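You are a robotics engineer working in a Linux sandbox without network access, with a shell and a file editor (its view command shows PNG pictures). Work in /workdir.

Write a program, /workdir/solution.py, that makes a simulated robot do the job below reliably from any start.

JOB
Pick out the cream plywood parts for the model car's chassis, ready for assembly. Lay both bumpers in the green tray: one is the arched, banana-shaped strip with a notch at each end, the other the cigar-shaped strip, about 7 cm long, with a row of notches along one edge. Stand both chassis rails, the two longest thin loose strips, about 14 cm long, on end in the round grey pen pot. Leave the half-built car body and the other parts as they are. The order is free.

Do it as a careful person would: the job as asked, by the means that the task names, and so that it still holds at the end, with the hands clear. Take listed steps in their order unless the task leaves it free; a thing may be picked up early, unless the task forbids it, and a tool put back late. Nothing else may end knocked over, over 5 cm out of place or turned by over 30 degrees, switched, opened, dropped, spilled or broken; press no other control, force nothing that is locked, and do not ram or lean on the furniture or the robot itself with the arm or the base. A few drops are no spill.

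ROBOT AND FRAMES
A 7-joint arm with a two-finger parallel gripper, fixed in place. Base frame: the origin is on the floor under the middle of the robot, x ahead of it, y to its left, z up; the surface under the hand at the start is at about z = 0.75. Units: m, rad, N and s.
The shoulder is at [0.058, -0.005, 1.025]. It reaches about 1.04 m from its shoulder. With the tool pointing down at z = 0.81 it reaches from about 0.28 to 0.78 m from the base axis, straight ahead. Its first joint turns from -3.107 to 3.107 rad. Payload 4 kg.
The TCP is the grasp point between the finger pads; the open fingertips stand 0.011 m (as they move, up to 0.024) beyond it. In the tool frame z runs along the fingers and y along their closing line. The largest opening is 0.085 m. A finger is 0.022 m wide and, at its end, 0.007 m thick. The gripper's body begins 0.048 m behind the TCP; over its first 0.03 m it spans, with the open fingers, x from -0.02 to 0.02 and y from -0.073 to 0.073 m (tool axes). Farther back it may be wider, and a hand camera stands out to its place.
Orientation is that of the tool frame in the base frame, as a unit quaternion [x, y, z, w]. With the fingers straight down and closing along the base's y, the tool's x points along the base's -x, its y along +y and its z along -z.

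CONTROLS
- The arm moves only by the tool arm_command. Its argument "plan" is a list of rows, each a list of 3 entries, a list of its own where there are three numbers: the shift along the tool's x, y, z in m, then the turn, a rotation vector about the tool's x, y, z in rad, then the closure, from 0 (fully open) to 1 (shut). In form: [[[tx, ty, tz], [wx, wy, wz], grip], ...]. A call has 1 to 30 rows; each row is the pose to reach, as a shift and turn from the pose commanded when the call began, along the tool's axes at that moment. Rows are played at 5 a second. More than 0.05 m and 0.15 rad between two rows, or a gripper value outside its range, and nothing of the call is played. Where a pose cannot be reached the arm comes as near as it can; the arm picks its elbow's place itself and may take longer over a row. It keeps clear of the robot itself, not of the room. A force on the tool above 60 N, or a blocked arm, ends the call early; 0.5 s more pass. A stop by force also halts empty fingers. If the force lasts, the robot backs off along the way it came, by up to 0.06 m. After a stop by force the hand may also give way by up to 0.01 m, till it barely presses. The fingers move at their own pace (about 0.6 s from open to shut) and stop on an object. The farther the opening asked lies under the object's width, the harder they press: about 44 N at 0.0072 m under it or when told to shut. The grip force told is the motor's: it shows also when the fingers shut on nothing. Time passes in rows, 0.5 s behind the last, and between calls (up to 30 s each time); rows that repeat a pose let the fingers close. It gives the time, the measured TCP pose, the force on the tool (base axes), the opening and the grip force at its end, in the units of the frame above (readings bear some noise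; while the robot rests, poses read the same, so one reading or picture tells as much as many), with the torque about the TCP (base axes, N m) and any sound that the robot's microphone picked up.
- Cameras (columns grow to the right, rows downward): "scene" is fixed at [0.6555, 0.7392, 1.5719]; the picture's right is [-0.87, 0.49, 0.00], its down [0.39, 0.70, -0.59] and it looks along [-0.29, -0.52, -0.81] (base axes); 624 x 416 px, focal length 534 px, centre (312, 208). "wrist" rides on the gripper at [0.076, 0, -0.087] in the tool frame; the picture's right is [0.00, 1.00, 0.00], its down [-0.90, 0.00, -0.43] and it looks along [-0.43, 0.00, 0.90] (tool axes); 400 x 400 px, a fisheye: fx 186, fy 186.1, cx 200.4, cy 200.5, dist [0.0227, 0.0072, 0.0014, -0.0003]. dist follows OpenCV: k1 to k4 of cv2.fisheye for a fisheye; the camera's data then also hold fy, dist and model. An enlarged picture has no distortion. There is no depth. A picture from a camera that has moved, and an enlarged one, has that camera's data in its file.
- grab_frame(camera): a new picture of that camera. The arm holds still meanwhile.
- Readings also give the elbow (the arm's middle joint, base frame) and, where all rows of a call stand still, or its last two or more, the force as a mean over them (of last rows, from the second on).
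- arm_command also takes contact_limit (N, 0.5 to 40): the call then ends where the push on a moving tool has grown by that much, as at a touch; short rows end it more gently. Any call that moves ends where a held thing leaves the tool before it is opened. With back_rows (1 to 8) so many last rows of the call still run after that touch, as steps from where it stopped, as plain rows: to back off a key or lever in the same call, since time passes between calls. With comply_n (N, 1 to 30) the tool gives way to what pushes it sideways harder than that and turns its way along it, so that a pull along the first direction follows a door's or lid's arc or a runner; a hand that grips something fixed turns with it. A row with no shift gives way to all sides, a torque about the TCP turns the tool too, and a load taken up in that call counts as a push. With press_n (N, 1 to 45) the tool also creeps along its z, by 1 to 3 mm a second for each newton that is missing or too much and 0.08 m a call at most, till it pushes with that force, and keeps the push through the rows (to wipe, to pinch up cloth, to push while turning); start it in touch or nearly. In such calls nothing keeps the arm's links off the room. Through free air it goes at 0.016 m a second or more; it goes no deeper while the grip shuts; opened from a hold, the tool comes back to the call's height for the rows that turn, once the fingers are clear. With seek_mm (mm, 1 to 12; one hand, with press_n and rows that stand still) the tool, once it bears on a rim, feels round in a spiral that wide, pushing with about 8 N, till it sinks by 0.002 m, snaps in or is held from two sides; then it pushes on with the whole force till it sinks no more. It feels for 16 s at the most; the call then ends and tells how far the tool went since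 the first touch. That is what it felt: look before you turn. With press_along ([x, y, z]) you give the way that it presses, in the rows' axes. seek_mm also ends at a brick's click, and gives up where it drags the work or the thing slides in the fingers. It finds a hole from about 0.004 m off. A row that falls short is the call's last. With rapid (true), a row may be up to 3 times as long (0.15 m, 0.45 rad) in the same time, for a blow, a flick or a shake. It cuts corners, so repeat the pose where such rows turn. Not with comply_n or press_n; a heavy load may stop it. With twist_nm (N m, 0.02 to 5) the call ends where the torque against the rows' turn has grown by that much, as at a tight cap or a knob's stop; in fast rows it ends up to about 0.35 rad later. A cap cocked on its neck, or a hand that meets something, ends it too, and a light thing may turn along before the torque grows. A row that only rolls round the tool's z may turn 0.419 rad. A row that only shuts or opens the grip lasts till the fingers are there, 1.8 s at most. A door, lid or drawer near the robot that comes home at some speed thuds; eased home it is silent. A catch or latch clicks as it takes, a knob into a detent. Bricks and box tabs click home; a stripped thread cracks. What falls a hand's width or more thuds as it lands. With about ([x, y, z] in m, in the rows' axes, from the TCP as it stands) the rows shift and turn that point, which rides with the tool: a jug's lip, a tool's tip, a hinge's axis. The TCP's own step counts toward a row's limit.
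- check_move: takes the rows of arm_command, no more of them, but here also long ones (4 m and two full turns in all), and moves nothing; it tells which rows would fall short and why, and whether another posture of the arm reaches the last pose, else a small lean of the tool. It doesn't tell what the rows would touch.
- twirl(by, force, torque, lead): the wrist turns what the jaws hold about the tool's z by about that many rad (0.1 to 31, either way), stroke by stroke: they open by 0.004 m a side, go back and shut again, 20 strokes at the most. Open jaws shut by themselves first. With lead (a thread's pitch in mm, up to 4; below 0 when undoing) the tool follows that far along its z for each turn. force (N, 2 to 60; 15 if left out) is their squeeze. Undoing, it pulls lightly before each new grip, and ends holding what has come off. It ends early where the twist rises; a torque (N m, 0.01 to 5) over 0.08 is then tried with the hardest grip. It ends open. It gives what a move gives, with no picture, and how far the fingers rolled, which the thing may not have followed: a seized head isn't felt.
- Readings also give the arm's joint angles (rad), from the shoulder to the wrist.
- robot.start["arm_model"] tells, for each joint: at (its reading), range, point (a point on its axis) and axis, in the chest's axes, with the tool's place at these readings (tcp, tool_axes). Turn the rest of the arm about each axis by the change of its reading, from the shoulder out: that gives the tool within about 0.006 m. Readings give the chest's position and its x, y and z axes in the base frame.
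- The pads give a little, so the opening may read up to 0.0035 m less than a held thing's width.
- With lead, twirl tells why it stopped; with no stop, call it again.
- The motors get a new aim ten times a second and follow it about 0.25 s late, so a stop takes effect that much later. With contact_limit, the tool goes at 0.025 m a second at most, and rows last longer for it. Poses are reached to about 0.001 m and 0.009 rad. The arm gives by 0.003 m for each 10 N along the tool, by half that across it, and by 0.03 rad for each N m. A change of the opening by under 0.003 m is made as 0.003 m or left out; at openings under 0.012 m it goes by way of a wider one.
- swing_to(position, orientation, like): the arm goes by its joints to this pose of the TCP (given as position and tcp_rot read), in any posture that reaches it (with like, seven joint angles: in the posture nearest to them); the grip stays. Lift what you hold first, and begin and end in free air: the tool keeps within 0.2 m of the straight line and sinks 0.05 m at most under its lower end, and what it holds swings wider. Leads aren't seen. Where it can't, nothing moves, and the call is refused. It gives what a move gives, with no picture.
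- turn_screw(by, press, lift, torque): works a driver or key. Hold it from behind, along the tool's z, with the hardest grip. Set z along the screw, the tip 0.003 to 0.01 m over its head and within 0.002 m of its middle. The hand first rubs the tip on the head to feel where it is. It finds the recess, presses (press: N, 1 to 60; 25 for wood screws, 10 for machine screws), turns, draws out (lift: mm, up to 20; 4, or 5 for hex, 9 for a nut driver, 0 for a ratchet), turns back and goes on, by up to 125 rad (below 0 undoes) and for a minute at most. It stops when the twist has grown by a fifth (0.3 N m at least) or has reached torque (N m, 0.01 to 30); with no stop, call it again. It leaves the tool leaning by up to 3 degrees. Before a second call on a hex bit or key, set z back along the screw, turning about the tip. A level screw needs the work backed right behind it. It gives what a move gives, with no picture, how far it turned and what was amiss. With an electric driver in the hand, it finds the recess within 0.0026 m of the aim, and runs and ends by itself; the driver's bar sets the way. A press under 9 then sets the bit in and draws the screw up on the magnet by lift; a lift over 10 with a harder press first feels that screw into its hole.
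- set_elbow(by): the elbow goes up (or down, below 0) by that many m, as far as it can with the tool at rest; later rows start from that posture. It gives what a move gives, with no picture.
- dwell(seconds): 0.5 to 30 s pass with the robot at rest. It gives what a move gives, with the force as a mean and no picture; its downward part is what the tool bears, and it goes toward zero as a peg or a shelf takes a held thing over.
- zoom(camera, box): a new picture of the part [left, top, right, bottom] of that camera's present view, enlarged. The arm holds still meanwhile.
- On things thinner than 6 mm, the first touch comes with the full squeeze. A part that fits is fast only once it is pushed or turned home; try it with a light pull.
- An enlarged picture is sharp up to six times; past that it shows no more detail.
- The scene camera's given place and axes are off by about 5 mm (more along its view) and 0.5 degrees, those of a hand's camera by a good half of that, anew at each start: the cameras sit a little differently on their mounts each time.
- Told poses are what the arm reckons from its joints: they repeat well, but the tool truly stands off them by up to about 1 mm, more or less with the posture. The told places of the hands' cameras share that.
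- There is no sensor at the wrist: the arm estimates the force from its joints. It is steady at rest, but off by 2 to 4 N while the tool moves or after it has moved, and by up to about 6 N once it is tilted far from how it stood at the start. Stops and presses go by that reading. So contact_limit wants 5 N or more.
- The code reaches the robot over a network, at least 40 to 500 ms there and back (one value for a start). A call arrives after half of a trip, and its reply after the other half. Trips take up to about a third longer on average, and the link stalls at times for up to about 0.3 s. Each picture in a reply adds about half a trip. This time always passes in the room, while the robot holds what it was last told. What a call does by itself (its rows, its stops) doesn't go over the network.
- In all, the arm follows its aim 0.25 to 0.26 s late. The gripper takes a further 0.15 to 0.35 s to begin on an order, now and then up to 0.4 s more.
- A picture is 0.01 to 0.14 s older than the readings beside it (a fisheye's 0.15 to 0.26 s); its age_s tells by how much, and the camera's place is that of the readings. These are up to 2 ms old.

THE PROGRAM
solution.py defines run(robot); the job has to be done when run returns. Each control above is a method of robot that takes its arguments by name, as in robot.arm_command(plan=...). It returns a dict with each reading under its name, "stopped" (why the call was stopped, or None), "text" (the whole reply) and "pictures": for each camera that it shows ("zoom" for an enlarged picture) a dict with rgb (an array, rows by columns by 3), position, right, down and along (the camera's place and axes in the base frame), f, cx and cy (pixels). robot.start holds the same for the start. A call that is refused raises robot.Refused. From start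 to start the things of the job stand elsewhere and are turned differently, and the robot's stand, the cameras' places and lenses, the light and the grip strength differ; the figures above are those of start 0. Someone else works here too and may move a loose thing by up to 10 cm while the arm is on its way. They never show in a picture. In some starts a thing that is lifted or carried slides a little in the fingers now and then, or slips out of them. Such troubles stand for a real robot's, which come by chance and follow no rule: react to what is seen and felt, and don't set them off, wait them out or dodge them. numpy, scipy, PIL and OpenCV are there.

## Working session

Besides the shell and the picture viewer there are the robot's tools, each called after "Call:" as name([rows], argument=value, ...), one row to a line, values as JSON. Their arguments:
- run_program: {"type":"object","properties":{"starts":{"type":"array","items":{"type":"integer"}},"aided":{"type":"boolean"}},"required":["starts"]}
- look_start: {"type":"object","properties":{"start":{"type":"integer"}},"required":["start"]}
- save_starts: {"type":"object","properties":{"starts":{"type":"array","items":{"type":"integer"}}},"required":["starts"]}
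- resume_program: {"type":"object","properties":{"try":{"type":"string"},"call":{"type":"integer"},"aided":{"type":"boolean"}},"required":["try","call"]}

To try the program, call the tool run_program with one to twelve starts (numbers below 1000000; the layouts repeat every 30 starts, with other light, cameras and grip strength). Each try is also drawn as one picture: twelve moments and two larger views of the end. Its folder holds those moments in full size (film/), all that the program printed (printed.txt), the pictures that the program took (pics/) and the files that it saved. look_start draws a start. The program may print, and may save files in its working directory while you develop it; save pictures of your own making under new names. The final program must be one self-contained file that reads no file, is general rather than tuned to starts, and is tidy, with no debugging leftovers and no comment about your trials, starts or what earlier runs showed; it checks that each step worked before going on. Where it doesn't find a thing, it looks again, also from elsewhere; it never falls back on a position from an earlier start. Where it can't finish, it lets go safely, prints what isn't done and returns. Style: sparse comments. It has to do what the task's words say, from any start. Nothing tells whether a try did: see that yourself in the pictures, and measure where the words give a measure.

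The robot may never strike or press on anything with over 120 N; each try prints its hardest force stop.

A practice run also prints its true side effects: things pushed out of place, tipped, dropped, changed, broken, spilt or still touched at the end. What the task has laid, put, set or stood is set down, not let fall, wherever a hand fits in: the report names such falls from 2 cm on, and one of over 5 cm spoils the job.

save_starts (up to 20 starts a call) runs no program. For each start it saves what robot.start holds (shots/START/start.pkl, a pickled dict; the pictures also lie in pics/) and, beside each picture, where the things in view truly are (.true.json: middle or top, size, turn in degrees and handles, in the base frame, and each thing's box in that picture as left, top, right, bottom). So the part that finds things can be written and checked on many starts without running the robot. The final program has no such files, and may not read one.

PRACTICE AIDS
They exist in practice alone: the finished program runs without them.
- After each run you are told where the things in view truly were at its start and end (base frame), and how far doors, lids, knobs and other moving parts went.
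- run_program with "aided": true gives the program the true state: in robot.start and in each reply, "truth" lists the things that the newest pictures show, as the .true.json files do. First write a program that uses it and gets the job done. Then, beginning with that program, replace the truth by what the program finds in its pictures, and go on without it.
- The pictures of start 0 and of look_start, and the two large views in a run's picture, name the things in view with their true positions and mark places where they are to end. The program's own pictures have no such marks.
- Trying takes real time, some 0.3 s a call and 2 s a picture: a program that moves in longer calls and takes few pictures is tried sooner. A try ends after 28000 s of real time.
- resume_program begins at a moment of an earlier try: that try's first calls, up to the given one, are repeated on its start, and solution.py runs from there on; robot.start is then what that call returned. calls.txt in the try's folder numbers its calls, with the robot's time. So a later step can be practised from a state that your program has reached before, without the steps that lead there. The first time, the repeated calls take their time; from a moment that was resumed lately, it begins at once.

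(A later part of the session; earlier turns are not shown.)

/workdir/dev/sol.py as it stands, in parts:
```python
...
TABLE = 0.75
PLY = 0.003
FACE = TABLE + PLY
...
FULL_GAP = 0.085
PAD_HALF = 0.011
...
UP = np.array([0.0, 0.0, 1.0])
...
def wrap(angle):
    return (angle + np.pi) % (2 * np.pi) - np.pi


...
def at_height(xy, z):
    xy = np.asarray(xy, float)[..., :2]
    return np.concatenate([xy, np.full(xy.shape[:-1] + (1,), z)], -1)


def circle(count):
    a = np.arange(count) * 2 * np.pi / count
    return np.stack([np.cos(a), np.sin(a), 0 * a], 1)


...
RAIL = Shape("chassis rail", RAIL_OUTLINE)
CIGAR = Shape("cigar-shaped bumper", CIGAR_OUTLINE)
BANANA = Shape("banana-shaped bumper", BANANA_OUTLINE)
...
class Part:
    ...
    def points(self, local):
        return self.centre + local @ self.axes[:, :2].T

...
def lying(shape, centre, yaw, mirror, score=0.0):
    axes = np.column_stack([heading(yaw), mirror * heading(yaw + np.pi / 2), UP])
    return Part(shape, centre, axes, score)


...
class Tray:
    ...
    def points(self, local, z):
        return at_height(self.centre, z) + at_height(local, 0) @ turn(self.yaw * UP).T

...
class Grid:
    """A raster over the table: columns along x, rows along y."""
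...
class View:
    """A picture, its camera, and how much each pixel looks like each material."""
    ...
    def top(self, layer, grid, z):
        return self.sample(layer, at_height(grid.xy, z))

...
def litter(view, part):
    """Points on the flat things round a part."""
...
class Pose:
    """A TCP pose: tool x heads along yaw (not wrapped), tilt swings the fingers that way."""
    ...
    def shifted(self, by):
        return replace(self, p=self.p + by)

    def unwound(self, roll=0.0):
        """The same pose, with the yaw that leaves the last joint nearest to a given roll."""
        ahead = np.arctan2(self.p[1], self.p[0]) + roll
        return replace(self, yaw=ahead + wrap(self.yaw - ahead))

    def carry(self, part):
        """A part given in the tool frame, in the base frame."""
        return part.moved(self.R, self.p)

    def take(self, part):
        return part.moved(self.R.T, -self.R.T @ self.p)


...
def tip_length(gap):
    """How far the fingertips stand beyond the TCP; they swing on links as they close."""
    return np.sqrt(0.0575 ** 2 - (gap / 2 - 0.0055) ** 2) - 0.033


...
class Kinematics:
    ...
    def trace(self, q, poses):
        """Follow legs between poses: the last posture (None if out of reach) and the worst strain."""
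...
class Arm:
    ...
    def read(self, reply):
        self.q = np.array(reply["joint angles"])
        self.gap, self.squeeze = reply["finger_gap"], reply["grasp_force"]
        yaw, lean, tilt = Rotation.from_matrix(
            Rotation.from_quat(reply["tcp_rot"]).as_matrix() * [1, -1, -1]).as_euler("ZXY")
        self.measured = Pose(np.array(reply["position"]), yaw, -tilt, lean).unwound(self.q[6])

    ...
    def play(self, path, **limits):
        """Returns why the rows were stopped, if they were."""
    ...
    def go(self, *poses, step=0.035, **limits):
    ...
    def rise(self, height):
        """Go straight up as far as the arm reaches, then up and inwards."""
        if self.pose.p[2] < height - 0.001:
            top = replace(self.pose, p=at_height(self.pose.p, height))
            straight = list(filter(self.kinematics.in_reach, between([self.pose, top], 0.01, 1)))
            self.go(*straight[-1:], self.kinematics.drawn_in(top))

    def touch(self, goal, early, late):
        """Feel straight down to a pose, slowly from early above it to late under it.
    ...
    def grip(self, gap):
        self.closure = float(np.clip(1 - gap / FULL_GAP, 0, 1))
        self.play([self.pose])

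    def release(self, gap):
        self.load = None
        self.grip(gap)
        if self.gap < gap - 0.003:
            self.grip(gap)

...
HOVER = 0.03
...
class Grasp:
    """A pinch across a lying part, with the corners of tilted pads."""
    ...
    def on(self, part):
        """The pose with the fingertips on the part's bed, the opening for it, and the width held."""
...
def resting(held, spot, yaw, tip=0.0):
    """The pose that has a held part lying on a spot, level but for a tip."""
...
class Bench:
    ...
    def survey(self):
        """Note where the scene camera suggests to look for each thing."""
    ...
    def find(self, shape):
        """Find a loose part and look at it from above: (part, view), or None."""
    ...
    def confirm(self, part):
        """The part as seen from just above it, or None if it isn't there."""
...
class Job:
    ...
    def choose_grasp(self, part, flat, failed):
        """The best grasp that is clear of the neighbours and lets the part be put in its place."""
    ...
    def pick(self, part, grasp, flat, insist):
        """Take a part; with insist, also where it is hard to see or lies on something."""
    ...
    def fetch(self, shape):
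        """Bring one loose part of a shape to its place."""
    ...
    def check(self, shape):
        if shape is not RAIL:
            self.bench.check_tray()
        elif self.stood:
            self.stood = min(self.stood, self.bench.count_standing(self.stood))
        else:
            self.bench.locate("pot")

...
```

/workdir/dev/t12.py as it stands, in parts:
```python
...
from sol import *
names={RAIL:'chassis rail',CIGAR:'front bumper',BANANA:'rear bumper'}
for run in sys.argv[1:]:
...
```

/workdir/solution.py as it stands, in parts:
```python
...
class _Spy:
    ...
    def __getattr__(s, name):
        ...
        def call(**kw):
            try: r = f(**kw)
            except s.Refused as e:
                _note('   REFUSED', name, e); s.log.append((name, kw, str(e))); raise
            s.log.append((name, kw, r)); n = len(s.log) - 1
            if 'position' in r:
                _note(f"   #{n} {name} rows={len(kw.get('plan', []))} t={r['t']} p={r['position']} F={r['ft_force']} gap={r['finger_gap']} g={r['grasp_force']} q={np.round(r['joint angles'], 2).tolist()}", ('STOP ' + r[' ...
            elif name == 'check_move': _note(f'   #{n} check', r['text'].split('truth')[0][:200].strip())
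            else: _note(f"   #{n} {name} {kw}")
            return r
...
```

```bash
cd /workdir; grep -m2 find_tray runs/019_start5/trace.txt; cat > dev/e3.py <<'EOF'

def lengthwise(part, tilt, facing, y=-0.0115):
    way = facing * part.axes[:, 1]
    width = 0.063; gap = width + 0.007
    pose = Pose(np.zeros(3), np.arctan2(way[1], way[0]), facing * tilt)
    if abs(tilt) < 1e-6:
        p = part.points(np.array([0, -0.004])) - pose.R @ [0, 0, tip_length(gap)]
    else:
        corner = np.array([-np.sign(pose.tilt) * PAD_HALF, 0, tip_length(gap)])
        p = part.points(np.array([0, y if tilt > 0 else 0.0])) - pose.R @ corner
    return replace(pose, p=p - PLY * UP).unwound(), gap, width

def run(robot):
    last = {}
    class R:
        Refused = robot.Refused; start = robot.start
        def __getattr__(s, n):
            f = getattr(robot, n)
            def g(**kw):
                r = f(**kw)
                for t in r.get('truth', []):
                    if t['name'] == 'rear bumper': last.update(t)
                if 'ft_force' in r: last['F'] = r['ft_force'][2]
                return r
            return g
    job = Job(R()); arm, bench = job.arm, job.bench
    bench.survey(); job.check(CIGAR); job.check(RAIL)
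    job.fetch(CIGAR)
    part, view = bench.find(BANANA); flat = litter(view, part)
    job.pick(part, job.choose_grasp(part, flat, []), flat, False)
    SPOT = np.array([0.46, 0.29, TABLE])
    def put(yaw):
        back = resting(arm.load, SPOT, yaw); back.yaw = arm.pose.yaw + wrap(back.yaw - arm.pose.yaw)
        arm.go(back.shifted(0.02 * UP))
        arm.touch(back, 0.004, 0.006)
        p = arm.pose.carry(arm.load)
        arm.release(min(arm.gap + 0.008, FULL_GAP)); arm.go(arm.pose.shifted(0.03 * UP))
        return lying(BANANA, at_height(p.centre, FACE), p.yaw, np.sign(np.linalg.det(p.axes)))
    arm.go(arm.pose.shifted(0.05 * UP)); arm.go(replace(arm.pose, p=at_height(SPOT, arm.pose.p[2])))
    part = put(arm.pose.yaw)
    rng = np.random.default_rng(SEED)
    for kind, along, tilt, full in TRIALS:
        try:
            def plan(part):
                opts = []
                for facing in (1, -1):
                    if kind == 'L': opts.append(lengthwise(part, np.radians(tilt), facing))
                    else: opts.append(Grasp(along / 1000, facing, facing * np.radians(tilt)).on(part))
                return min(opts, key=lambda o: abs(o[0].yaw - 0.56))
            pose, gap, width = plan(part)
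            arm.closure = 1 - gap / FULL_GAP
            arm.go(pose.shifted(HOVER * UP))
            seen = bench.confirm(part)
            if seen is None:
                bench.leads[BANANA] = [part.centre]
                part = bench.find(BANANA)[0]
                pose, gap, width = plan(part); arm.closure = 1 - gap / FULL_GAP
                arm.go(pose.shifted(HOVER * UP)); seen = bench.confirm(part)
            part = seen or part
            pose, gap, width = plan(part)
            pose.yaw = arm.pose.yaw + wrap(pose.yaw - arm.pose.yaw)
            arm.go(pose.shifted(0.005 * UP))
            h = arm.touch(pose, 0.004, 0.005); z = arm.measured.p[2]
            msg = f"{kind} along={along:+d} tilt={tilt:+d} full={full} w={1000*width:.1f} h={1000*(h or 0):.1f} gap0={1000*arm.gap:.1f}"
            if kind == 'L':
                arm.closure = 1 - (width + 0.001) / FULL_GAP
                arm.play([arm.pose.shifted((tip_length(width) - tip_length(gap) - 0.0003) * np.cos(pose.tilt) * UP)] * 2)
                z = arm.measured.p[2]
            for opening in (width - 0.004, 0)[:1 + full]:
                arm.grip(opening)
                msg += f" | dz={1000*(arm.measured.p[2]-z):.1f} gap={1000*arm.gap:.1f} g={arm.squeeze} F={last['F']} t={last['tilt']}"
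            arm.load = arm.pose.take(part)
            up = arm.pose.shifted(HOVER * UP)
            try:
                arm.go(up, step=0.008)
                arm.go(replace(up.shifted([0.03, 0.03, 0]), yaw=up.yaw + 0.3), up)
                msg += f" | held gap={1000*arm.gap:.1f} tilt={last['tilt']} z={last['centre'][2]}"
                ok = last['centre'][2] > 0.77
            except Mishap as e:
                msg += f" | LOST {e} moved={np.linalg.norm(np.array(last['centre'])[:2]-part.centre[:2])*1000:.0f}"; ok = False
            print(msg, flush=True)
            if ok:
                part = put(0.56 + rng.uniform(-0.6, 0.6))
            else:
                arm.load = None; arm.go(arm.pose.shifted(0.01 * UP)); arm.grip(gap)
                part = replace(part, centre=at_height(last['centre'], FACE))
        except Mishap as e:
            print('mishap', e); arm.load = None; arm.grip(0.08); arm.rise(0.85)
EOF
cat > dev/e3b.py <<'EOF'
SEED = 1
TRIALS = [('L', 0, t, f) for f in (0, 1) for t in (0, 7, 14, 21, 29, -14)]
TRIALS += [('X', a, t, 1) for t in (-21, -14, -9, 9, 14, 21) for a in (0, 4, 8, 12, -4, -8)]
TRIALS += [('X', a, t, 0) for t in (-21, -14, -9, 9, 14) for a in (0, 8, 12)]
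EOF
cat dev/sol.py dev/e3b.py dev/e3.py > solution.py
```

```text
 find_tray -> Tray(centre=array([0.71864627, 0.23113487]), yaw=np.float64(2.4133523103284027), score=np.float64(0.9730533358111875)) (0.1s)
 find_tray -> Tray(centre=array([0.72285818, 0.22887662]), yaw=np.float64(2.406787903919482), score=np.float64(0.9994125709810064)) (0.1s)
```

Call:
run_program(starts=[5], aided=true)

```text
start 5: the program ran to its end; ended at 1524 s after 1004 calls; force stops 0; side effects: none; picture: runs/020_start5/film.png
truly, at the start (base frame, m): front bumper middle [0.577, 0.403, 0.751], turned 33.0 degrees; parts tray top [0.72, 0.229, 0.751], turned 138.0 degrees; rear bumper middle [0.571, 0.444, 0.751], turned -4.0 degrees; chassis rail middle [0.367, 0.174, 0.751], turned -79.0 degrees; pen pot middle [0.435, 0.461, 0.799], turned 39.0 degrees; chassis rail middle [0.094, 0.387, 0.751], turned 149.0 degrees
truly, at the end (base frame, m): front bumper middle [0.7, 0.246, 0.753], turned 10.0 degrees; parts tray top [0.72, 0.229, 0.751], turned 138.0 degrees; rear bumper middle [0.459, 0.288, 0.751], turned -159.0 degrees; chassis rail middle [0.367, 0.174, 0.751], turned -79.0 degrees; pen pot middle [0.435, 0.461, 0.799], turned 39.0 degrees; chassis rail middle [0.094, 0.387, 0.751], turned 149.0 degrees; dashboard middle [0.583, 0.5, 0.751], turned -64.0 degrees; spoked wheel middle [0.697, 0.369, 0.751], turned 51.0 degrees; parts tray middle [0.72, 0.229, 0.758], turned 138.0 degrees; console rib middle [0.601, 0.516, 0.751], turned -54.0 degrees; seat side middle [0.684, 0.435, 0.751], turned -23.0 degrees; side panel middle [0.562, 0.549, 0.807], turned 63.0 degrees; hub disc middle [0.636, 0.497, 0.751], turned 15.0 degrees; side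 panel middle [0.547, 0.556, 0.757], turned 63.0 degrees; floor plate middle [0.704, 0.423, 0.754], turned -78.0 degrees; windscreen frame middle [0.542, 0.568, 0.789], turned 153.0 degrees
ull=1 w=15.1 h=-0.1 gap0=22.8 | dz=0.3 gap=14.4 g=18.6 F=0.2 t=0 | dz=0.3 gap=14.4 g=18.4 F=0.2 t=0 | held gap=14.4 tilt=0 z=0.781
X along=+8 tilt=+21 full=1 w=15.3 h=-0.1 gap0=22.0 | dz=0.3 gap=14.8 g=17.2 F=0.0 t=0 | dz=0.3 gap=14.8 g=17.1 F=0.0 t=0 | held gap=14.8 tilt=0 z=0.781
X along=+12 tilt=+21 full=1 w=15.9 h=-0.2 gap0=22.8 | dz=0.2 gap=15.2 g=17.2 F=1.6 t=0 | dz=0.2 gap=15.2 g=17.6 F=1.5 t=0 | held gap=15.2 tilt=0 z=0.781
X along=-4 tilt=+21 full=1 w=14.7 h=-0.2 gap0=23.2 | dz=0.3 gap=14.4 g=18.2 F=0.4 t=0 | dz=0.3 gap=14.4 g=18.3 F=0.4 t=0 | held gap=14.4 tilt=0 z=0.781
X along=-8 tilt=+21 full=1 w=14.8 h=-0.1 gap0=22.8 | dz=0.2 gap=14.8 g=17.9 F=-0.2 t=0 | dz=0.2 gap=14.8 g=17.9 F=-0.2 t=0 | held gap=14.8 tilt=0 z=0.781
X along=+0 tilt=-21 full=0 w=14.8 h=-0.0 gap0=22.8 | dz=0.3 gap=14.8 g=18.5 F=-0.6 t=0 | held gap=14.8 tilt=0 z=0.781
X along=+8 tilt=-21 full=0 w=15.5 h=-0.4 gap0=22.8 | dz=0.2 gap=15.6 g=16.5 F=-0.4 t=0 | held gap=15.6 tilt=1 z=0.781
X along=+12 tilt=-21 full=0 w=16.1 h=-0.1 gap0=23.6 | dz=0.3 gap=15.6 g=18.7 F=-1.3 t=0 | held gap=15.6 tilt=0 z=0.781
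X along=+0 tilt=-14 full=0 w=15.0 h=-0.2 gap0=23.9 | dz=0.4 gap=14.8 g=18.1 F=1.6 t=0 | held gap=14.8 tilt=0 z=0.781
X along=+8 tilt=-14 full=0 w=15.8 h=-0.2 gap0=22.8 | dz=0.3 gap=15.6 g=19.2 F=0.0 t=0 | held gap=15.6 tilt=0 z=0.782
X along=+12 tilt=-14 full=0 w=16.4 h=-0.2 gap0=23.6 | dz=0.3 gap=16.0 g=19.2 F=0.8 t=0 | held gap=16.0 tilt=0 z=0.781
X along=+0 tilt=-9 full=0 w=15.4 h=-0.4 gap0=24.3 | dz=0.4 gap=15.2 g=17.4 F=0.9 t=0 | held gap=15.2 tilt=0 z=0.781
X along=+8 tilt=-9 full=0 w=16.5 h=-0.0 gap0=23.2 | dz=0.3 gap=15.6 g=15.8 F=-0.1 t=0 | held gap=15.6 tilt=0 z=0.781
X along=+12 tilt=-9 full=0 w=18.0 h=-0.3 gap0=26.8 | dz=0.7 gap=16.3 g=17.8 F=-0.1 t=0 | held gap=16.3 tilt=0 z=0.781
X along=+0 tilt=+9 full=0 w=15.2 h=-0.1 gap0=16.7 | dz=0.1 gap=14.8 g=18.0 F=1.7 t=0 | held gap=14.8 tilt=0 z=0.781
X along=+8 tilt=+9 full=0 w=16.4 h=-0.1 gap0=23.2 | dz=0.4 gap=14.8 g=17.8 F=1.2 t=0 | held gap=14.8 tilt=1 z=0.781
X along=+12 tilt=+9 full=0 w=17.0 h=0.2 gap0=18.1 | dz=0.5 gap=14.8 g=16.0 F=2.5 t=0 | held gap=14.8 tilt=1 z=0.781
X along=+0 tilt=+14 full=0 w=14.9 h=-0.1 gap0=23.2 | dz=0.4 gap=14.4 g=18.4 F=1.8 t=0 | held gap=14.4 tilt=0 z=0.781
X along=+8 tilt=+14 full=0 w=15.7 h=-0.1 gap0=22.8 | dz=0.3 gap=14.8 g=18.3 F=0.1 t=0 | held gap=14.8 tilt=0 z=0.782
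X along=+12 tilt=+14 full=0 w=16.3 h=-0.2 gap0=22.8 | dz=0.4 gap=15.2 g=17.4 F=1.4 t=1 | held gap=15.2 tilt=1 z=0.781
```

```bash
cd /workdir; cat runs/020_start5/printed.txt | cut -c1-190
```

```text
L along=+0 tilt=+0 full=0 w=63.0 h=-0.3 gap0=69.9 | dz=0.5 gap=62.9 g=18.9 F=0.9 t=0 | held gap=62.9 tilt=0 z=0.781
L along=+0 tilt=+7 full=0 w=63.0 h=0.8 gap0=68.0 | dz=0.1 gap=62.9 g=18.6 F=1.9 t=0 | held gap=62.9 tilt=0 z=0.78
L along=+0 tilt=+14 full=0 w=63.0 h=1.5 gap0=64.0 | dz=0.4 gap=62.9 g=18.8 F=1.5 t=0 | held gap=62.9 tilt=0 z=0.78
L along=+0 tilt=+21 full=0 w=63.0 h=1.4 gap0=64.4 | dz=0.7 gap=62.9 g=18.1 F=2.4 t=0 | held gap=62.9 tilt=0 z=0.781
L along=+0 tilt=+29 full=0 w=63.0 h=1.3 gap0=64.4 | dz=0.1 gap=63.3 g=17.5 F=2.3 t=0 | held gap=63.3 tilt=0 z=0.78
L along=+0 tilt=-14 full=0 w=63.0 h=-0.2 gap0=71.2 | dz=1.1 gap=61.6 g=16.9 F=2.2 t=0 | LOST the part slipped out of the fingers moved=5
L along=+0 tilt=+0 full=1 w=63.0 h=-0.3 gap0=70.5 | dz=0.1 gap=63.3 g=18.5 F=0.3 t=0 | dz=0.1 gap=62.9 g=23.7 F=0.4 t=0 | held gap=62.9 tilt=0 z=0.781
L along=+0 tilt=+7 full=1 w=63.0 h=1.5 gap0=64.0 | dz=0.0 gap=62.9 g=18.7 F=1.8 t=0 | dz=0.1 gap=62.9 g=23.1 F=2.0 t=0 | held gap=62.9 tilt=0 z=0.781
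L along=+0 tilt=+14 full=1 w=63.0 h=-0.4 gap0=70.9 | dz=0.7 gap=62.9 g=18.4 F=3.0 t=0 | dz=0.8 gap=62.9 g=23.5 F=3.0 t=0 | held gap=62.9 tilt=0 z=0.781
L along=+0 tilt=+21 full=1 w=63.0 h=-0.3 gap0=71.2 | dz=0.5 gap=62.9 g=18.1 F=1.9 t=0 | dz=0.5 gap=62.9 g=23.5 F=2.0 t=0 | held gap=62.9 tilt=0 z=0.78
L along=+0 tilt=+29 full=1 w=63.0 h=0.5 gap0=68.8 | dz=0.1 gap=63.3 g=17.2 F=1.2 t=0 | dz=0.2 gap=62.9 g=23.1 F=1.0 t=0 | held gap=62.9 tilt=0 z=0.781
L along=+0 tilt=-14 full=1 w=63.0 h=1.4 gap0=64.0 | dz=1.1 gap=61.6 g=18.0 F=3.0 t=0 | dz=1.1 gap=61.6 g=22.9 F=3.4 t=0 | LOST the part slipped out of the fingers moved=5
X along=+0 tilt=-21 full=1 w=14.8 h=-0.1 gap0=22.8 | dz=0.3 gap=14.8 g=17.9 F=-1.4 t=0 | dz=0.3 gap=14.8 g=18.0 F=-1.4 t=0 | held gap=14.8 tilt=0 z=0.781
X along=+4 tilt=-21 full=1 w=15.0 h=-0.2 gap0=22.8 | dz=0.1 gap=14.8 g=17.0 F=-1.0 t=0 | dz=0.1 gap=14.8 g=17.3 F=-1.1 t=0 | held gap=14.8 tilt=0 z=0.782
X along=+8 tilt=-21 full=1 w=15.5 h=-0.2 gap0=23.2 | dz=0.3 gap=15.6 g=16.6 F=-0.3 t=0 | dz=0.3 gap=15.6 g=16.3 F=-0.3 t=0 | held gap=15.6 tilt=0 z=0.781
X along=+12 tilt=-21 full=1 w=16.1 h=-0.3 gap0=23.6 | dz=0.3 gap=15.6 g=19.6 F=-1.2 t=0 | dz=0.3 gap=15.6 g=19.7 F=-1.5 t=0 | held gap=15.6 tilt=0 z=0.781
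X along=-4 tilt=-21 full=1 w=14.6 h=-0.1 gap0=16.0 | dz=0.1 gap=14.4 g=18.0 F=-0.6 t=0 | dz=0.1 gap=14.4 g=18.2 F=-0.6 t=0 | held gap=14.4 tilt=0 z=0.781
X along=-8 tilt=-21 full=1 w=14.8 h=-0.1 gap0=22.0 | dz=0.1 gap=14.4 g=18.4 F=0.4 t=0 | dz=0.2 gap=14.4 g=18.6 F=0.2 t=0 | held gap=14.4 tilt=0 z=0.781
X along=+0 tilt=-14 full=1 w=15.0 h=-0.0 gap0=22.4 | dz=0.2 gap=14.8 g=18.1 F=-2.2 t=0 | dz=0.2 gap=14.8 g=18.3 F=-2.2 t=0 | held gap=14.8 tilt=0 z=0.782
X along=+4 tilt=-14 full=1 w=15.3 h=-0.0 gap0=22.8 | dz=0.2 gap=15.2 g=17.3 F=0.1 t=0 | dz=0.2 gap=15.2 g=18.0 F=0.0 t=0 | held gap=15.2 tilt=0 z=0.781
X along=+8 tilt=-14 full=1 w=15.8 h=0.2 gap0=23.2 | dz=0.3 gap=15.6 g=16.2 F=-0.2 t=1 | dz=0.3 gap=15.6 g=16.3 F=-0.3 t=1 | held gap=15.6 tilt=1 z=0.781
X along=+12 tilt=-14 full=1 w=16.4 h=-0.2 gap0=23.6 | dz=0.3 gap=16.0 g=19.5 F=-0.2 t=0 | dz=0.3 gap=16.0 g=19.5 F=-0.2 t=0 | held gap=16.0 tilt=0 z=0.781
X along=-4 tilt=-14 full=1 w=14.8 h=0.2 gap0=16.7 | dz=0.0 gap=14.8 g=18.7 F=1.7 t=0 | dz=0.0 gap=14.8 g=18.5 F=1.6 t=0 | held gap=14.8 tilt=0 z=0.781
X along=-8 tilt=-14 full=1 w=15.0 h=-0.1 gap0=23.2 | dz=0.3 gap=14.4 g=18.9 F=2.6 t=0 | dz=0.3 gap=14.4 g=18.7 F=2.5 t=0 | held gap=14.4 tilt=0 z=0.781
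X along=+0 tilt=-9 full=1 w=15.4 h=0.0 gap0=22.8 | dz=0.3 gap=14.8 g=17.4 F=0.5 t=0 | dz=0.3 gap=14.8 g=18.0 F=0.0 t=0 | held gap=14.8 tilt=0 z=0.781
X along=+4 tilt=-9 full=1 w=15.7 h=-0.1 gap0=23.2 | dz=0.3 gap=15.6 g=15.9 F=0.0 t=0 | dz=0.3 gap=15.6 g=15.2 F=0.0 t=0 | held gap=15.6 tilt=0 z=0.781
X along=+8 tilt=-9 full=1 w=16.5 h=-0.2 gap0=23.9 | dz=0.3 gap=16.0 g=18.9 F=-0.9 t=0 | dz=0.4 gap=16.0 g=18.9 F=-1.0 t=0 | held gap=16.0 tilt=0 z=0.782
X along=+12 tilt=-9 full=1 w=18.0 h=-0.4 gap0=27.2 | dz=0.4 gap=16.3 g=17.8 F=2.7 t=0 | dz=0.4 gap=16.3 g=18.2 F=2.8 t=0 | held gap=16.3 tilt=0 z=0.781
X along=-4 tilt=-9 full=1 w=15.4 h=0.0 gap0=16.7 | dz=0.0 gap=14.8 g=17.3 F=2.2 t=0 | dz=0.0 gap=14.8 g=17.4 F=2.1 t=0 | held gap=14.8 tilt=0 z=0.781
X along=-8 tilt=-9 full=1 w=15.8 h=-0.1 gap0=22.8 | dz=0.4 gap=14.4 g=18.5 F=2.1 t=0 | dz=0.4 gap=14.4 g=17.9 F=1.9 t=0 | held gap=14.4 tilt=1 z=0.781
X along=+0 tilt=+9 full=1 w=15.2 h=-0.2 gap0=22.8 | dz=0.3 gap=14.8 g=17.6 F=1.4 t=1 | dz=0.3 gap=14.8 g=17.5 F=1.4 t=1 | held gap=14.8 tilt=1 z=0.781
X along=+4 tilt=+9 full=1 w=15.7 h=-0.4 gap0=23.2 | dz=0.3 gap=14.4 g=18.4 F=0.2 t=0 | dz=0.3 gap=14.4 g=17.9 F=-0.2 t=0 | held gap=14.4 tilt=1 z=0.782
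X along=+8 tilt=+9 full=1 w=16.4 h=-0.3 gap0=22.8 | dz=0.3 gap=14.8 g=17.3 F=0.1 t=0 | dz=0.3 gap=14.8 g=18.1 F=0.1 t=0 | held gap=14.8 tilt=0 z=0.781
X along=+12 tilt=+9 full=1 w=17.0 h=0.1 gap0=22.4 | dz=0.3 gap=14.8 g=17.6 F=1.9 t=1 | dz=0.3 gap=14.8 g=17.3 F=1.8 t=1 | held gap=14.8 tilt=2 z=0.781
X along=-4 tilt=+9 full=1 w=15.4 h=-0.2 gap0=22.8 | dz=0.3 gap=14.8 g=15.6 F=-0.7 t=0 | dz=0.3 gap=14.8 g=16.2 F=-0.9 t=0 | held gap=14.8 tilt=0 z=0.782
X along=-8 tilt=+9 full=1 w=15.7 h=-0.2 gap0=23.2 | dz=0.4 gap=15.6 g=19.1 F=2.5 t=0 | dz=0.4 gap=15.6 g=19.3 F=2.5 t=0 | held gap=15.6 tilt=1 z=0.781
X along=+0 tilt=+14 full=1 w=14.9 h=-0.2 gap0=23.6 | dz=0.4 gap=14.8 g=17.7 F=0.4 t=0 | dz=0.4 gap=14.8 g=17.7 F=0.4 t=0 | held gap=14.8 tilt=0 z=0.782
X along=+4 tilt=+14 full=1 w=15.3 h=-0.1 gap0=22.8 | dz=0.4 gap=14.8 g=17.8 F=0.8 t=0 | dz=0.4 gap=14.8 g=17.4 F=0.3 t=0 | held gap=14.8 tilt=0 z=0.781
X along=+8 tilt=+14 full=1 w=15.7 h=-0.1 gap0=22.8 | dz=0.3 gap=14.8 g=18.2 F=0.3 t=0 | dz=0.3 gap=14.8 g=18.0 F=0.3 t=0 | held gap=14.8 tilt=0 z=0.781
X along=+12 tilt=+14 full=1 w=16.3 h=-0.4 gap0=22.8 | dz=0.4 gap=14.8 g=17.0 F=-0.5 t=0 | dz=0.4 gap=14.8 g=17.1 F=-0.6 t=0 | held gap=14.8 tilt=0 z=0.782
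X along=-4 tilt=+14 full=1 w=14.9 h=-0.3 gap0=23.2 | dz=0.3 gap=14.8 g=18.2 F=-0.3 t=0 | dz=0.3 gap=14.8 g=18.7 F=-0.5 t=0 | held gap=14.8 tilt=0 z=0.781
X along=-8 tilt=+14 full=1 w=14.9 h=-0.3 gap0=22.8 | dz=0.4 gap=14.8 g=18.3 F=3.1 t=0 | dz=0.4 gap=14.8 g=17.8 F=3.1 t=0 | held gap=14.8 tilt=0 z=0.781
X along=+0 tilt=+21 full=1 w=14.7 h=-0.2 gap0=23.2 | dz=0.3 gap=14.4 g=18.6 F=-0.1 t=0 | dz=0.3 gap=14.4 g=18.0 F=-0.2 t=0 | held gap=14.4 tilt=0 z=0.781
X along=+4 tilt=+21 full=1 w=15.1 h=-0.1 gap0=22.8 | dz=0.3 gap=14.4 g=18.6 F=0.2 t=0 | dz=0.3 gap=14.4 g=18.4 F=0.2 t=0 | held gap=14.4 tilt=0 z=0.781
X along=+8 tilt=+21 full=1 w=15.3 h=-0.1 gap0=22.0 | dz=0.3 gap=14.8 g=17.2 F=0.0 t=0 | dz=0.3 gap=14.8 g=17.1 F=0.0 t=0 | held gap=14.8 tilt=0 z=0.781
X along=+12 tilt=+21 full=1 w=15.9 h=-0.2 gap0=22.8 | dz=0.2 gap=15.2 g=17.2 F=1.6 t=0 | dz=0.2 gap=15.2 g=17.6 F=1.5 t=0 | held gap=15.2 tilt=0 z=0.781
X along=-4 tilt=+21 full=1 w=14.7 h=-0.2 gap0=23.2 | dz=0.3 gap=14.4 g=18.2 F=0.4 t=0 | dz=0.3 gap=14.4 g=18.3 F=0.4 t=0 | held gap=14.4 tilt=0 z=0.781
X along=-8 tilt=+21 full=1 w=14.8 h=-0.1 gap0=22.8 | dz=0.2 gap=14.8 g=17.9 F=-0.2 t=0 | dz=0.2 gap=14.8 g=17.9 F=-0.2 t=0 | held gap=14.8 tilt=0 z=0.781
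X along=+0 tilt=-21 full=0 w=14.8 h=-0.0 gap0=22.8 | dz=0.3 gap=14.8 g=18.5 F=-0.6 t=0 | held gap=14.8 tilt=0 z=0.781
X along=+8 tilt=-21 full=0 w=15.5 h=-0.4 gap0=22.8 | dz=0.2 gap=15.6 g=16.5 F=-0.4 t=0 | held gap=15.6 tilt=1 z=0.781
X along=+12 tilt=-21 full=0 w=16.1 h=-0.1 gap0=23.6 | dz=0.3 gap=15.6 g=18.7 F=-1.3 t=0 | held gap=15.6 tilt=0 z=0.781
X along=+0 tilt=-14 full=0 w=15.0 h=-0.2 gap0=23.9 | dz=0.4 gap=14.8 g=18.1 F=1.6 t=0 | held gap=14.8 tilt=0 z=0.781
X along=+8 tilt=-14 full=0 w=15.8 h=-0.2 gap0=22.8 | dz=0.3 gap=15.6 g=19.2 F=0.0 t=0 | held gap=15.6 tilt=0 z=0.782
X along=+12 tilt=-14 full=0 w=16.4 h=-0.2 gap0=23.6 | dz=0.3 gap=16.0 g=19.2 F=0.8 t=0 | held gap=16.0 tilt=0 z=0.781
X along=+0 tilt=-9 full=0 w=15.4 h=-0.4 gap0=24.3 | dz=0.4 gap=15.2 g=17.4 F=0.9 t=0 | held gap=15.2 tilt=0 z=0.781
X along=+8 tilt=-9 full=0 w=16.5 h=-0.0 gap0=23.2 | dz=0.3 gap=15.6 g=15.8 F=-0.1 t=0 | held gap=15.6 tilt=0 z=0.781
X along=+12 tilt=-9 full=0 w=18.0 h=-0.3 gap0=26.8 | dz=0.7 gap=16.3 g=17.8 F=-0.1 t=0 | held gap=16.3 tilt=0 z=0.781
X along=+0 tilt=+9 full=0 w=15.2 h=-0.1 gap0=16.7 | dz=0.1 gap=14.8 g=18.0 F=1.7 t=0 | held gap=14.8 tilt=0 z=0.781
X along=+8 tilt=+9 full=0 w=16.4 h=-0.1 gap0=23.2 | dz=0.4 gap=14.8 g=17.8 F=1.2 t=0 | held gap=14.8 tilt=1 z=0.781
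X along=+12 tilt=+9 full=0 w=17.0 h=0.2 gap0=18.1 | dz=0.5 gap=14.8 g=16.0 F=2.5 t=0 | held gap=14.8 tilt=1 z=0.781
X along=+0 tilt=+14 full=0 w=14.9 h=-0.1 gap0=23.2 | dz=0.4 gap=14.4 g=18.4 F=1.8 t=0 | held gap=14.4 tilt=0 z=0.781
X along=+8 tilt=+14 full=0 w=15.7 h=-0.1 gap0=22.8 | dz=0.3 gap=14.8 g=18.3 F=0.1 t=0 | held gap=14.8 tilt=0 z=0.782
X along=+12 tilt=+14 full=0 w=16.3 h=-0.2 gap0=22.8 | dz=0.4 gap=15.2 g=17.4 F=1.4 t=1 | held gap=15.2 tilt=1 z=0.781
```

```bash
cd /workdir; for r in runs/019_* runs/016_*; do echo -n "$r: "; grep -o ' g=[0-9.]*' $r/trace.txt | cut -c4- | sort -n | tail -1; done; python - <<'EOF'
import pickle
log=pickle.load(open(f'/workdir/runs/016_start0/log.pkl','rb'))
print([(t['name'],t.get('centre'),t.get('yaw')) for t in log[0][2]['truth'] if 'centre' in t])
EOF
grep -h -B1 "touch ->" runs/01[69]_*/trace.txt | grep -o "gap=[0-9.]* g=[0-9.]*" | wc -l
python - <<'EOF'
import re,glob
n=0;k=0
for f in sorted(glob.glob('/workdir/runs/01[4-9]*/trace.txt')):
    L=[l for l in open(f).read().split('\n') if re.match(r'   #\d+ arm_command',l) or l.startswith(' touch')]
    for i,l in enumerate(L):
        if l.startswith(' touch'):
            a,b=[re.search(r'#(\d+).*F=(\[.*?\]) gap=([\d.]+) g=([\d.]+)',x).groups() for x in L[i-2:i]] if not L[i-2].startswith(' t') else (None,None)
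            if a and float(a[3])<5:
                n+=1
                if float(a[2])-float(b[2])>0.001: k+=1; print(f.split('/')[3],a,b,L[i+1][:130])
print(n,k)
EOF
```

```text
runs/019_start19: 19.0
runs/019_start20: 19.9
runs/019_start21: 42.3
runs/019_start22: 43.4
runs/019_start26: 35.4
runs/019_start5: 18.5
runs/019_start7: 36.4
runs/019_start9: 34.4
runs/016_start0: 44.5
runs/016_start14: 36.5
runs/016_start15: 38.6
runs/016_start25: 22.8
runs/016_start8: 42.6
[('front bumper', [0.577, 0.403, 0.751], 33.0), ('rear bumper', [0.571, 0.444, 0.751], -4.0), ('chassis rail', [0.535, 0.259, 0.751], 64.0), ('pen pot', [0.497, 0.411, 0.799], -54.0), ('chassis rail', [0.177, 0.374, 0.751], -85.0), ('parts tray', [0.658, 0.207, 0.758], 40.0)]
115
014_start25 ('33', '[1.5, 0.4, 0.5]', '0.0259', '0.1') ('34', '[0.8, -1.9, 1.5]', '0.0163', '3.0')    #35 arm_command rows=1 t=99.8 p=[0.5767, 0.4038, 0.7772] F=[2.4, -0.8, 2.3] gap=0.0163 g=19.2 q=[0.63, 0.89, -0.07, 1.48, 0.17,
016_start0 ('65', '[1.2, 0.3, 0.1]', '0.0244', '0.3') ('66', '[3.3, 0.5, 0.8]', '0.0205', '0.0')    #67 arm_command rows=1 t=147.4 p=[0.5719, 0.4462, 0.7756] F=[3.6, 0.4, 1.9] gap=0.0152 g=17.2 q=[0.67, 1.3, 0.01, 0.46, -0.12, 
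016_start15 ('31', '[-0.1, -0.5, -0.7]', '0.0255', '0.0') ('32', '[0.7, 0.2, -0.5]', '0.0204', '0.1')    #33 arm_command rows=1 t=92.5 p=[0.5785, 0.404, 0.7771] F=[-0.5, 0.1, 1.6] gap=0.0163 g=17.8 q=[0.86, 0.9, 0.33, 1.49, -0.55, 0
016_start25 ('33', '[2.8, -1.1, -0.5]', '0.0259', '0.0') ('34', '[2.1, 0.4, 0.2]', '0.0163', '2.1')    #35 arm_command rows=1 t=102.3 p=[0.5773, 0.4026, 0.7773] F=[0.7, 0.3, 0.5] gap=0.0163 g=7.3 q=[0.62, 0.89, -0.07, 1.49, 0.18, 
018_start2 ('30', '[0.9, 1.5, 1.3]', '0.026', '0.1') ('31', '[0.0, 1.3, 1.5]', '0.0239', '0.0')    #32 arm_command rows=1 t=74.1 p=[0.5413, 0.4392, 0.7766] F=[0.7, 1.0, 2.3] gap=0.0164 g=19.0 q=[0.75, 0.88, -0.01, 1.5, 0.15, 0
019_start19 ('40', '[0.0, 0.3, -0.4]', '0.026', '0.1') ('41', '[-0.3, 1.3, 1.4]', '0.0232', '0.0')    #42 arm_command rows=1 t=135.0 p=[0.5776, 0.4035, 0.7763] F=[-0.4, 0.5, 0.6] gap=0.0163 g=19.0 q=[0.74, 0.94, 0.15, 1.32, -0.18
019_start19 ('116', '[0.8, 1.7, 0.6]', '0.026', '0.0') ('117', '[1.1, 1.7, 0.9]', '0.0184', '0.0')    #118 arm_command rows=1 t=326.4 p=[0.076, 0.5988, 0.7765] F=[1.6, 1.5, 2.7] gap=0.0127 g=17.5 q=[1.87, 1.2, 0.33, 0.85, 0.14, 1
019_start5 ('33', '[-1.7, -1.4, -1.3]', '0.026', '0.1') ('34', '[-2.1, -0.8, -0.8]', '0.0181', '0.5')    #35 arm_command rows=1 t=110.1 p=[0.5772, 0.4034, 0.7764] F=[-1.5, 0.0, 0.9] gap=0.0163 g=18.4 q=[0.84, 0.9, 0.3, 1.49, -0.5, 0
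019_start7 ('64', '[0.8, 0.5, 0.8]', '0.0272', '0.1') ('65', '[1.3, -1.2, 1.9]', '0.0221', '0.1')    #66 arm_command rows=1 t=148.6 p=[0.5487, 0.4803, 0.7754] F=[0.7, 0.0, 3.3] gap=0.0163 g=17.3 q=[0.67, 1.29, -0.23, 0.49, 0.09,
019_start9 ('66', '[2.5, -0.2, 1.2]', '0.0243', '0.0') ('67', '[2.0, 0.2, 0.8]', '0.0228', '0.1')    #68 arm_command rows=1 t=153.7 p=[0.6701, -0.0895, 0.7761] F=[2.9, -0.3, 0.5] gap=0.0148 g=18.4 q=[-0.45, 1.26, -0.78, 0.79, 0.
94 10
```

```bash
cd /workdir; ls start0/pics 2>/dev/null || ls pics | head; python - <<'EOF'
import pickle,sys,numpy as np,cv2
sys.path.insert(0,'dev'); from sol import *
log=pickle.load(open(f'/workdir/runs/016_start0/log.pkl','rb'))
v=View(log[0][2]['pictures']['wrist']); g=Grid((0.2,-0.2),(0.9,0.6),0.001)
im=v.top(v.rgb,g,0.75).astype(np.uint8)[...,::-1].copy()
for p in ((0.47,0.08),(0.42,0.27)):
    cv2.circle(im,tuple(((np.array(p)-g.low)/g.step).astype(int).tolist()),70,(0,0,255),2)
cv2.imwrite('dev/o.png',im[::-1])
EOF
```

```text
000_scene.json
000_scene.png
000_wrist.json
000_wrist.png
```

View /workdir/dev/o.png

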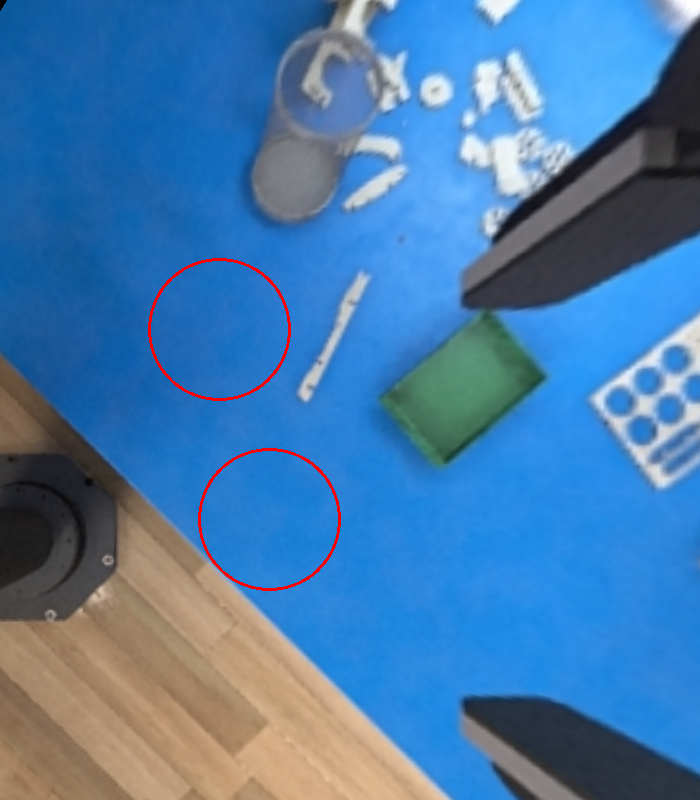

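```bash
cd /workdir; sed -e 's/SPOT = np.array(\[0.46, 0.29, TABLE\])/SPOT = np.array([0.56, 0.02, TABLE])/' -e 's/yaw - 0.56/yaw - 0.04/' -e 's/put(0.56 +/put(0.04 +/' -e 's/arm.go(arm.pose.shifted(0.05 \* UP)); arm.go(replace/arm.rise(0.9); arm.go(replace/' dev/e3.py > dev/e4.py
cat > dev/e3b.py <<'EOF'
SEED = 2
G = [(12, -9), (12, 9), (12, -14), (12, 14), (8, 9), (8, -9), (0, 9), (0, -9), (0, 21), (-8, -9), (4, -5), (12, 5)]
TRIALS = [('X', a, t, f) for _ in range(2) for a, t in G for f in (0, 1)]
EOF
cat dev/sol.py dev/e3b.py dev/e4.py > solution.py
```

```text
(no output)
```

Call:
run_program(starts=[0], aided=true)

```text
start 0: the program ran to its end; ended at 1067 s after 748 calls; force stops 0; side effects: none; picture: runs/021_start0/film.png
truly, at the start (base frame, m): front bumper middle [0.577, 0.403, 0.751], turned 33.0 degrees; parts tray top [0.658, 0.207, 0.751], turned 40.0 degrees; rear bumper middle [0.571, 0.444, 0.751], turned -4.0 degrees; chassis rail middle [0.535, 0.259, 0.751], turned 64.0 degrees; pen pot middle [0.497, 0.411, 0.799], turned -54.0 degrees; chassis rail middle [0.177, 0.374, 0.751], turned -85.0 degrees; parts tray middle [0.658, 0.207, 0.758], turned 40.0 degrees
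truly, at the end (base frame, m): front bumper middle [0.635, 0.193, 0.753], turned -16.0 degrees; parts tray top [0.658, 0.207, 0.751], turned 40.0 degrees; rear bumper middle [0.556, 0.027, 0.751], turned 1.0 degrees; chassis rail middle [0.535, 0.259, 0.751], turned 64.0 degrees; pen pot middle [0.45, 0.446, 0.799], turned -56.0 degrees; chassis rail middle [0.177, 0.374, 0.751], turned -85.0 degrees; parts tray middle [0.658, 0.207, 0.758], turned 40.0 degrees; spoked wheel middle [0.697, 0.369, 0.751], turned 51.0 degrees; plywood sheet middle [0.891, 0.205, 0.751], turned 37.0 degrees; hub disc middle [0.898, 0.256, 0.751], turned 37.0 degrees; spoked wheel middle [0.731, 0.405, 0.751], turned 55.0 degrees; floor plate middle [0.704, 0.423, 0.754], turned -78.0 degrees; seat side middle [0.684, 0.435, 0.751], turned -23.0 degrees
=0.4 gap=16.3 g=43.8 F=-0.9 t=0 | held gap=16.3 tilt=0 z=0.781
X along=+12 tilt=+14 full=0 w=16.3 h=-0.3 gap0=23.9 | dz=0.3 gap=15.6 g=16.3 F=-0.7 t=0 | held gap=15.6 tilt=0 z=0.781
X along=+12 tilt=+14 full=1 w=16.3 h=-0.2 gap0=23.7 | dz=0.3 gap=15.2 g=16.4 F=-1.2 t=0 | dz=0.3 gap=15.2 g=43.7 F=-1.3 t=0 | held gap=15.2 tilt=0 z=0.781
X along=+8 tilt=+9 full=0 w=16.4 h=-0.3 gap0=23.2 | dz=1.2 gap=14.5 g=16.2 F=1.4 t=0 | held gap=14.5 tilt=0 z=0.781
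X along=+8 tilt=+9 full=1 w=16.4 h=-0.5 gap0=25.3 | dz=0.8 gap=14.7 g=17.1 F=2.0 t=0 | dz=0.8 gap=14.7 g=43.8 F=2.2 t=0 | held gap=14.7 tilt=1 z=0.781
X along=+8 tilt=-9 full=0 w=16.5 h=-0.3 gap0=25.5 | dz=1.3 gap=16.3 g=18.0 F=1.8 t=0 | held gap=16.3 tilt=3 z=0.779
X along=+8 tilt=-9 full=1 w=16.5 h=-0.1 gap0=23.9 | dz=0.5 gap=16.3 g=17.0 F=2.0 t=1 | dz=0.8 gap=16.3 g=43.5 F=2.6 t=2 | held gap=16.3 tilt=2 z=0.78
X along=+0 tilt=+9 full=0 w=15.2 h=-0.2 gap0=20.7 | dz=0.5 gap=14.7 g=17.0 F=1.7 t=0 | held gap=14.7 tilt=0 z=0.781
X along=+0 tilt=+9 full=1 w=15.2 h=-0.4 gap0=22.8 | dz=0.3 gap=14.5 g=16.5 F=0.3 t=0 | dz=0.4 gap=14.5 g=43.7 F=0.1 t=0 | held gap=14.5 tilt=0 z=0.781
X along=+0 tilt=-9 full=0 w=15.4 h=-0.3 gap0=22.3 | dz=0.3 gap=15.6 g=21.5 F=-0.1 t=0 | held gap=15.6 tilt=0 z=0.781
X along=+0 tilt=-9 full=1 w=15.4 h=-0.3 gap0=23.7 | dz=0.4 gap=15.6 g=21.1 F=1.1 t=0 | dz=0.8 gap=15.6 g=43.8 F=2.1 t=1 | held gap=15.6 tilt=1 z=0.781
X along=+0 tilt=+21 full=0 w=14.7 h=-0.2 gap0=20.0 | dz=0.3 gap=14.5 g=16.8 F=1.2 t=1 | held gap=14.5 tilt=1 z=0.781
X along=+0 tilt=+21 full=1 w=14.7 h=-0.5 gap0=22.8 | dz=0.4 gap=14.5 g=17.0 F=-1.4 t=0 | dz=0.4 gap=14.5 g=43.8 F=-1.6 t=0 | held gap=14.5 tilt=0 z=0.781
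X along=-8 tilt=-9 full=0 w=15.8 h=-0.1 gap0=22.3 | dz=0.3 gap=14.7 g=16.8 F=2.1 t=2 | held gap=14.7 tilt=2 z=0.782
X along=-8 tilt=-9 full=1 w=15.8 h=-0.2 gap0=23.2 | dz=1.0 gap=14.7 g=16.4 F=0.8 t=0 | dz=1.0 gap=14.7 g=44.6 F=2.1 t=0 | held gap=14.7 tilt=0 z=0.781
X along=+4 tilt=-5 full=0 w=19.2 h=-0.5 gap0=27.1 | dz=0.4 gap=19.6 g=17.0 F=1.8 t=0 | held gap=19.6 tilt=0 z=0.781
X along=+4 tilt=-5 full=1 w=19.2 h=-0.5 gap0=27.6 | dz=0.4 gap=19.6 g=20.5 F=-0.9 t=0 | dz=0.5 gap=19.6 g=43.6 F=-1.1 t=0 | held gap=19.6 tilt=0 z=0.782
X along=+12 tilt=+5 full=0 w=19.1 h=-0.5 gap0=28.1 | dz=2.1 gap=15.2 g=0.2 F=0.6 t=12 | held gap=15.2 tilt=0 z=0.751
X along=+12 tilt=+5 full=1 w=19.1 h=-0.3 gap0=27.1 | dz=1.1 gap=15.6 g=1.6 F=1.4 t=0 | dz=2.9 gap=0.0 g=34.0 F=-1.0 t=0 | LOST the part slipped out of the fingers moved=5
```

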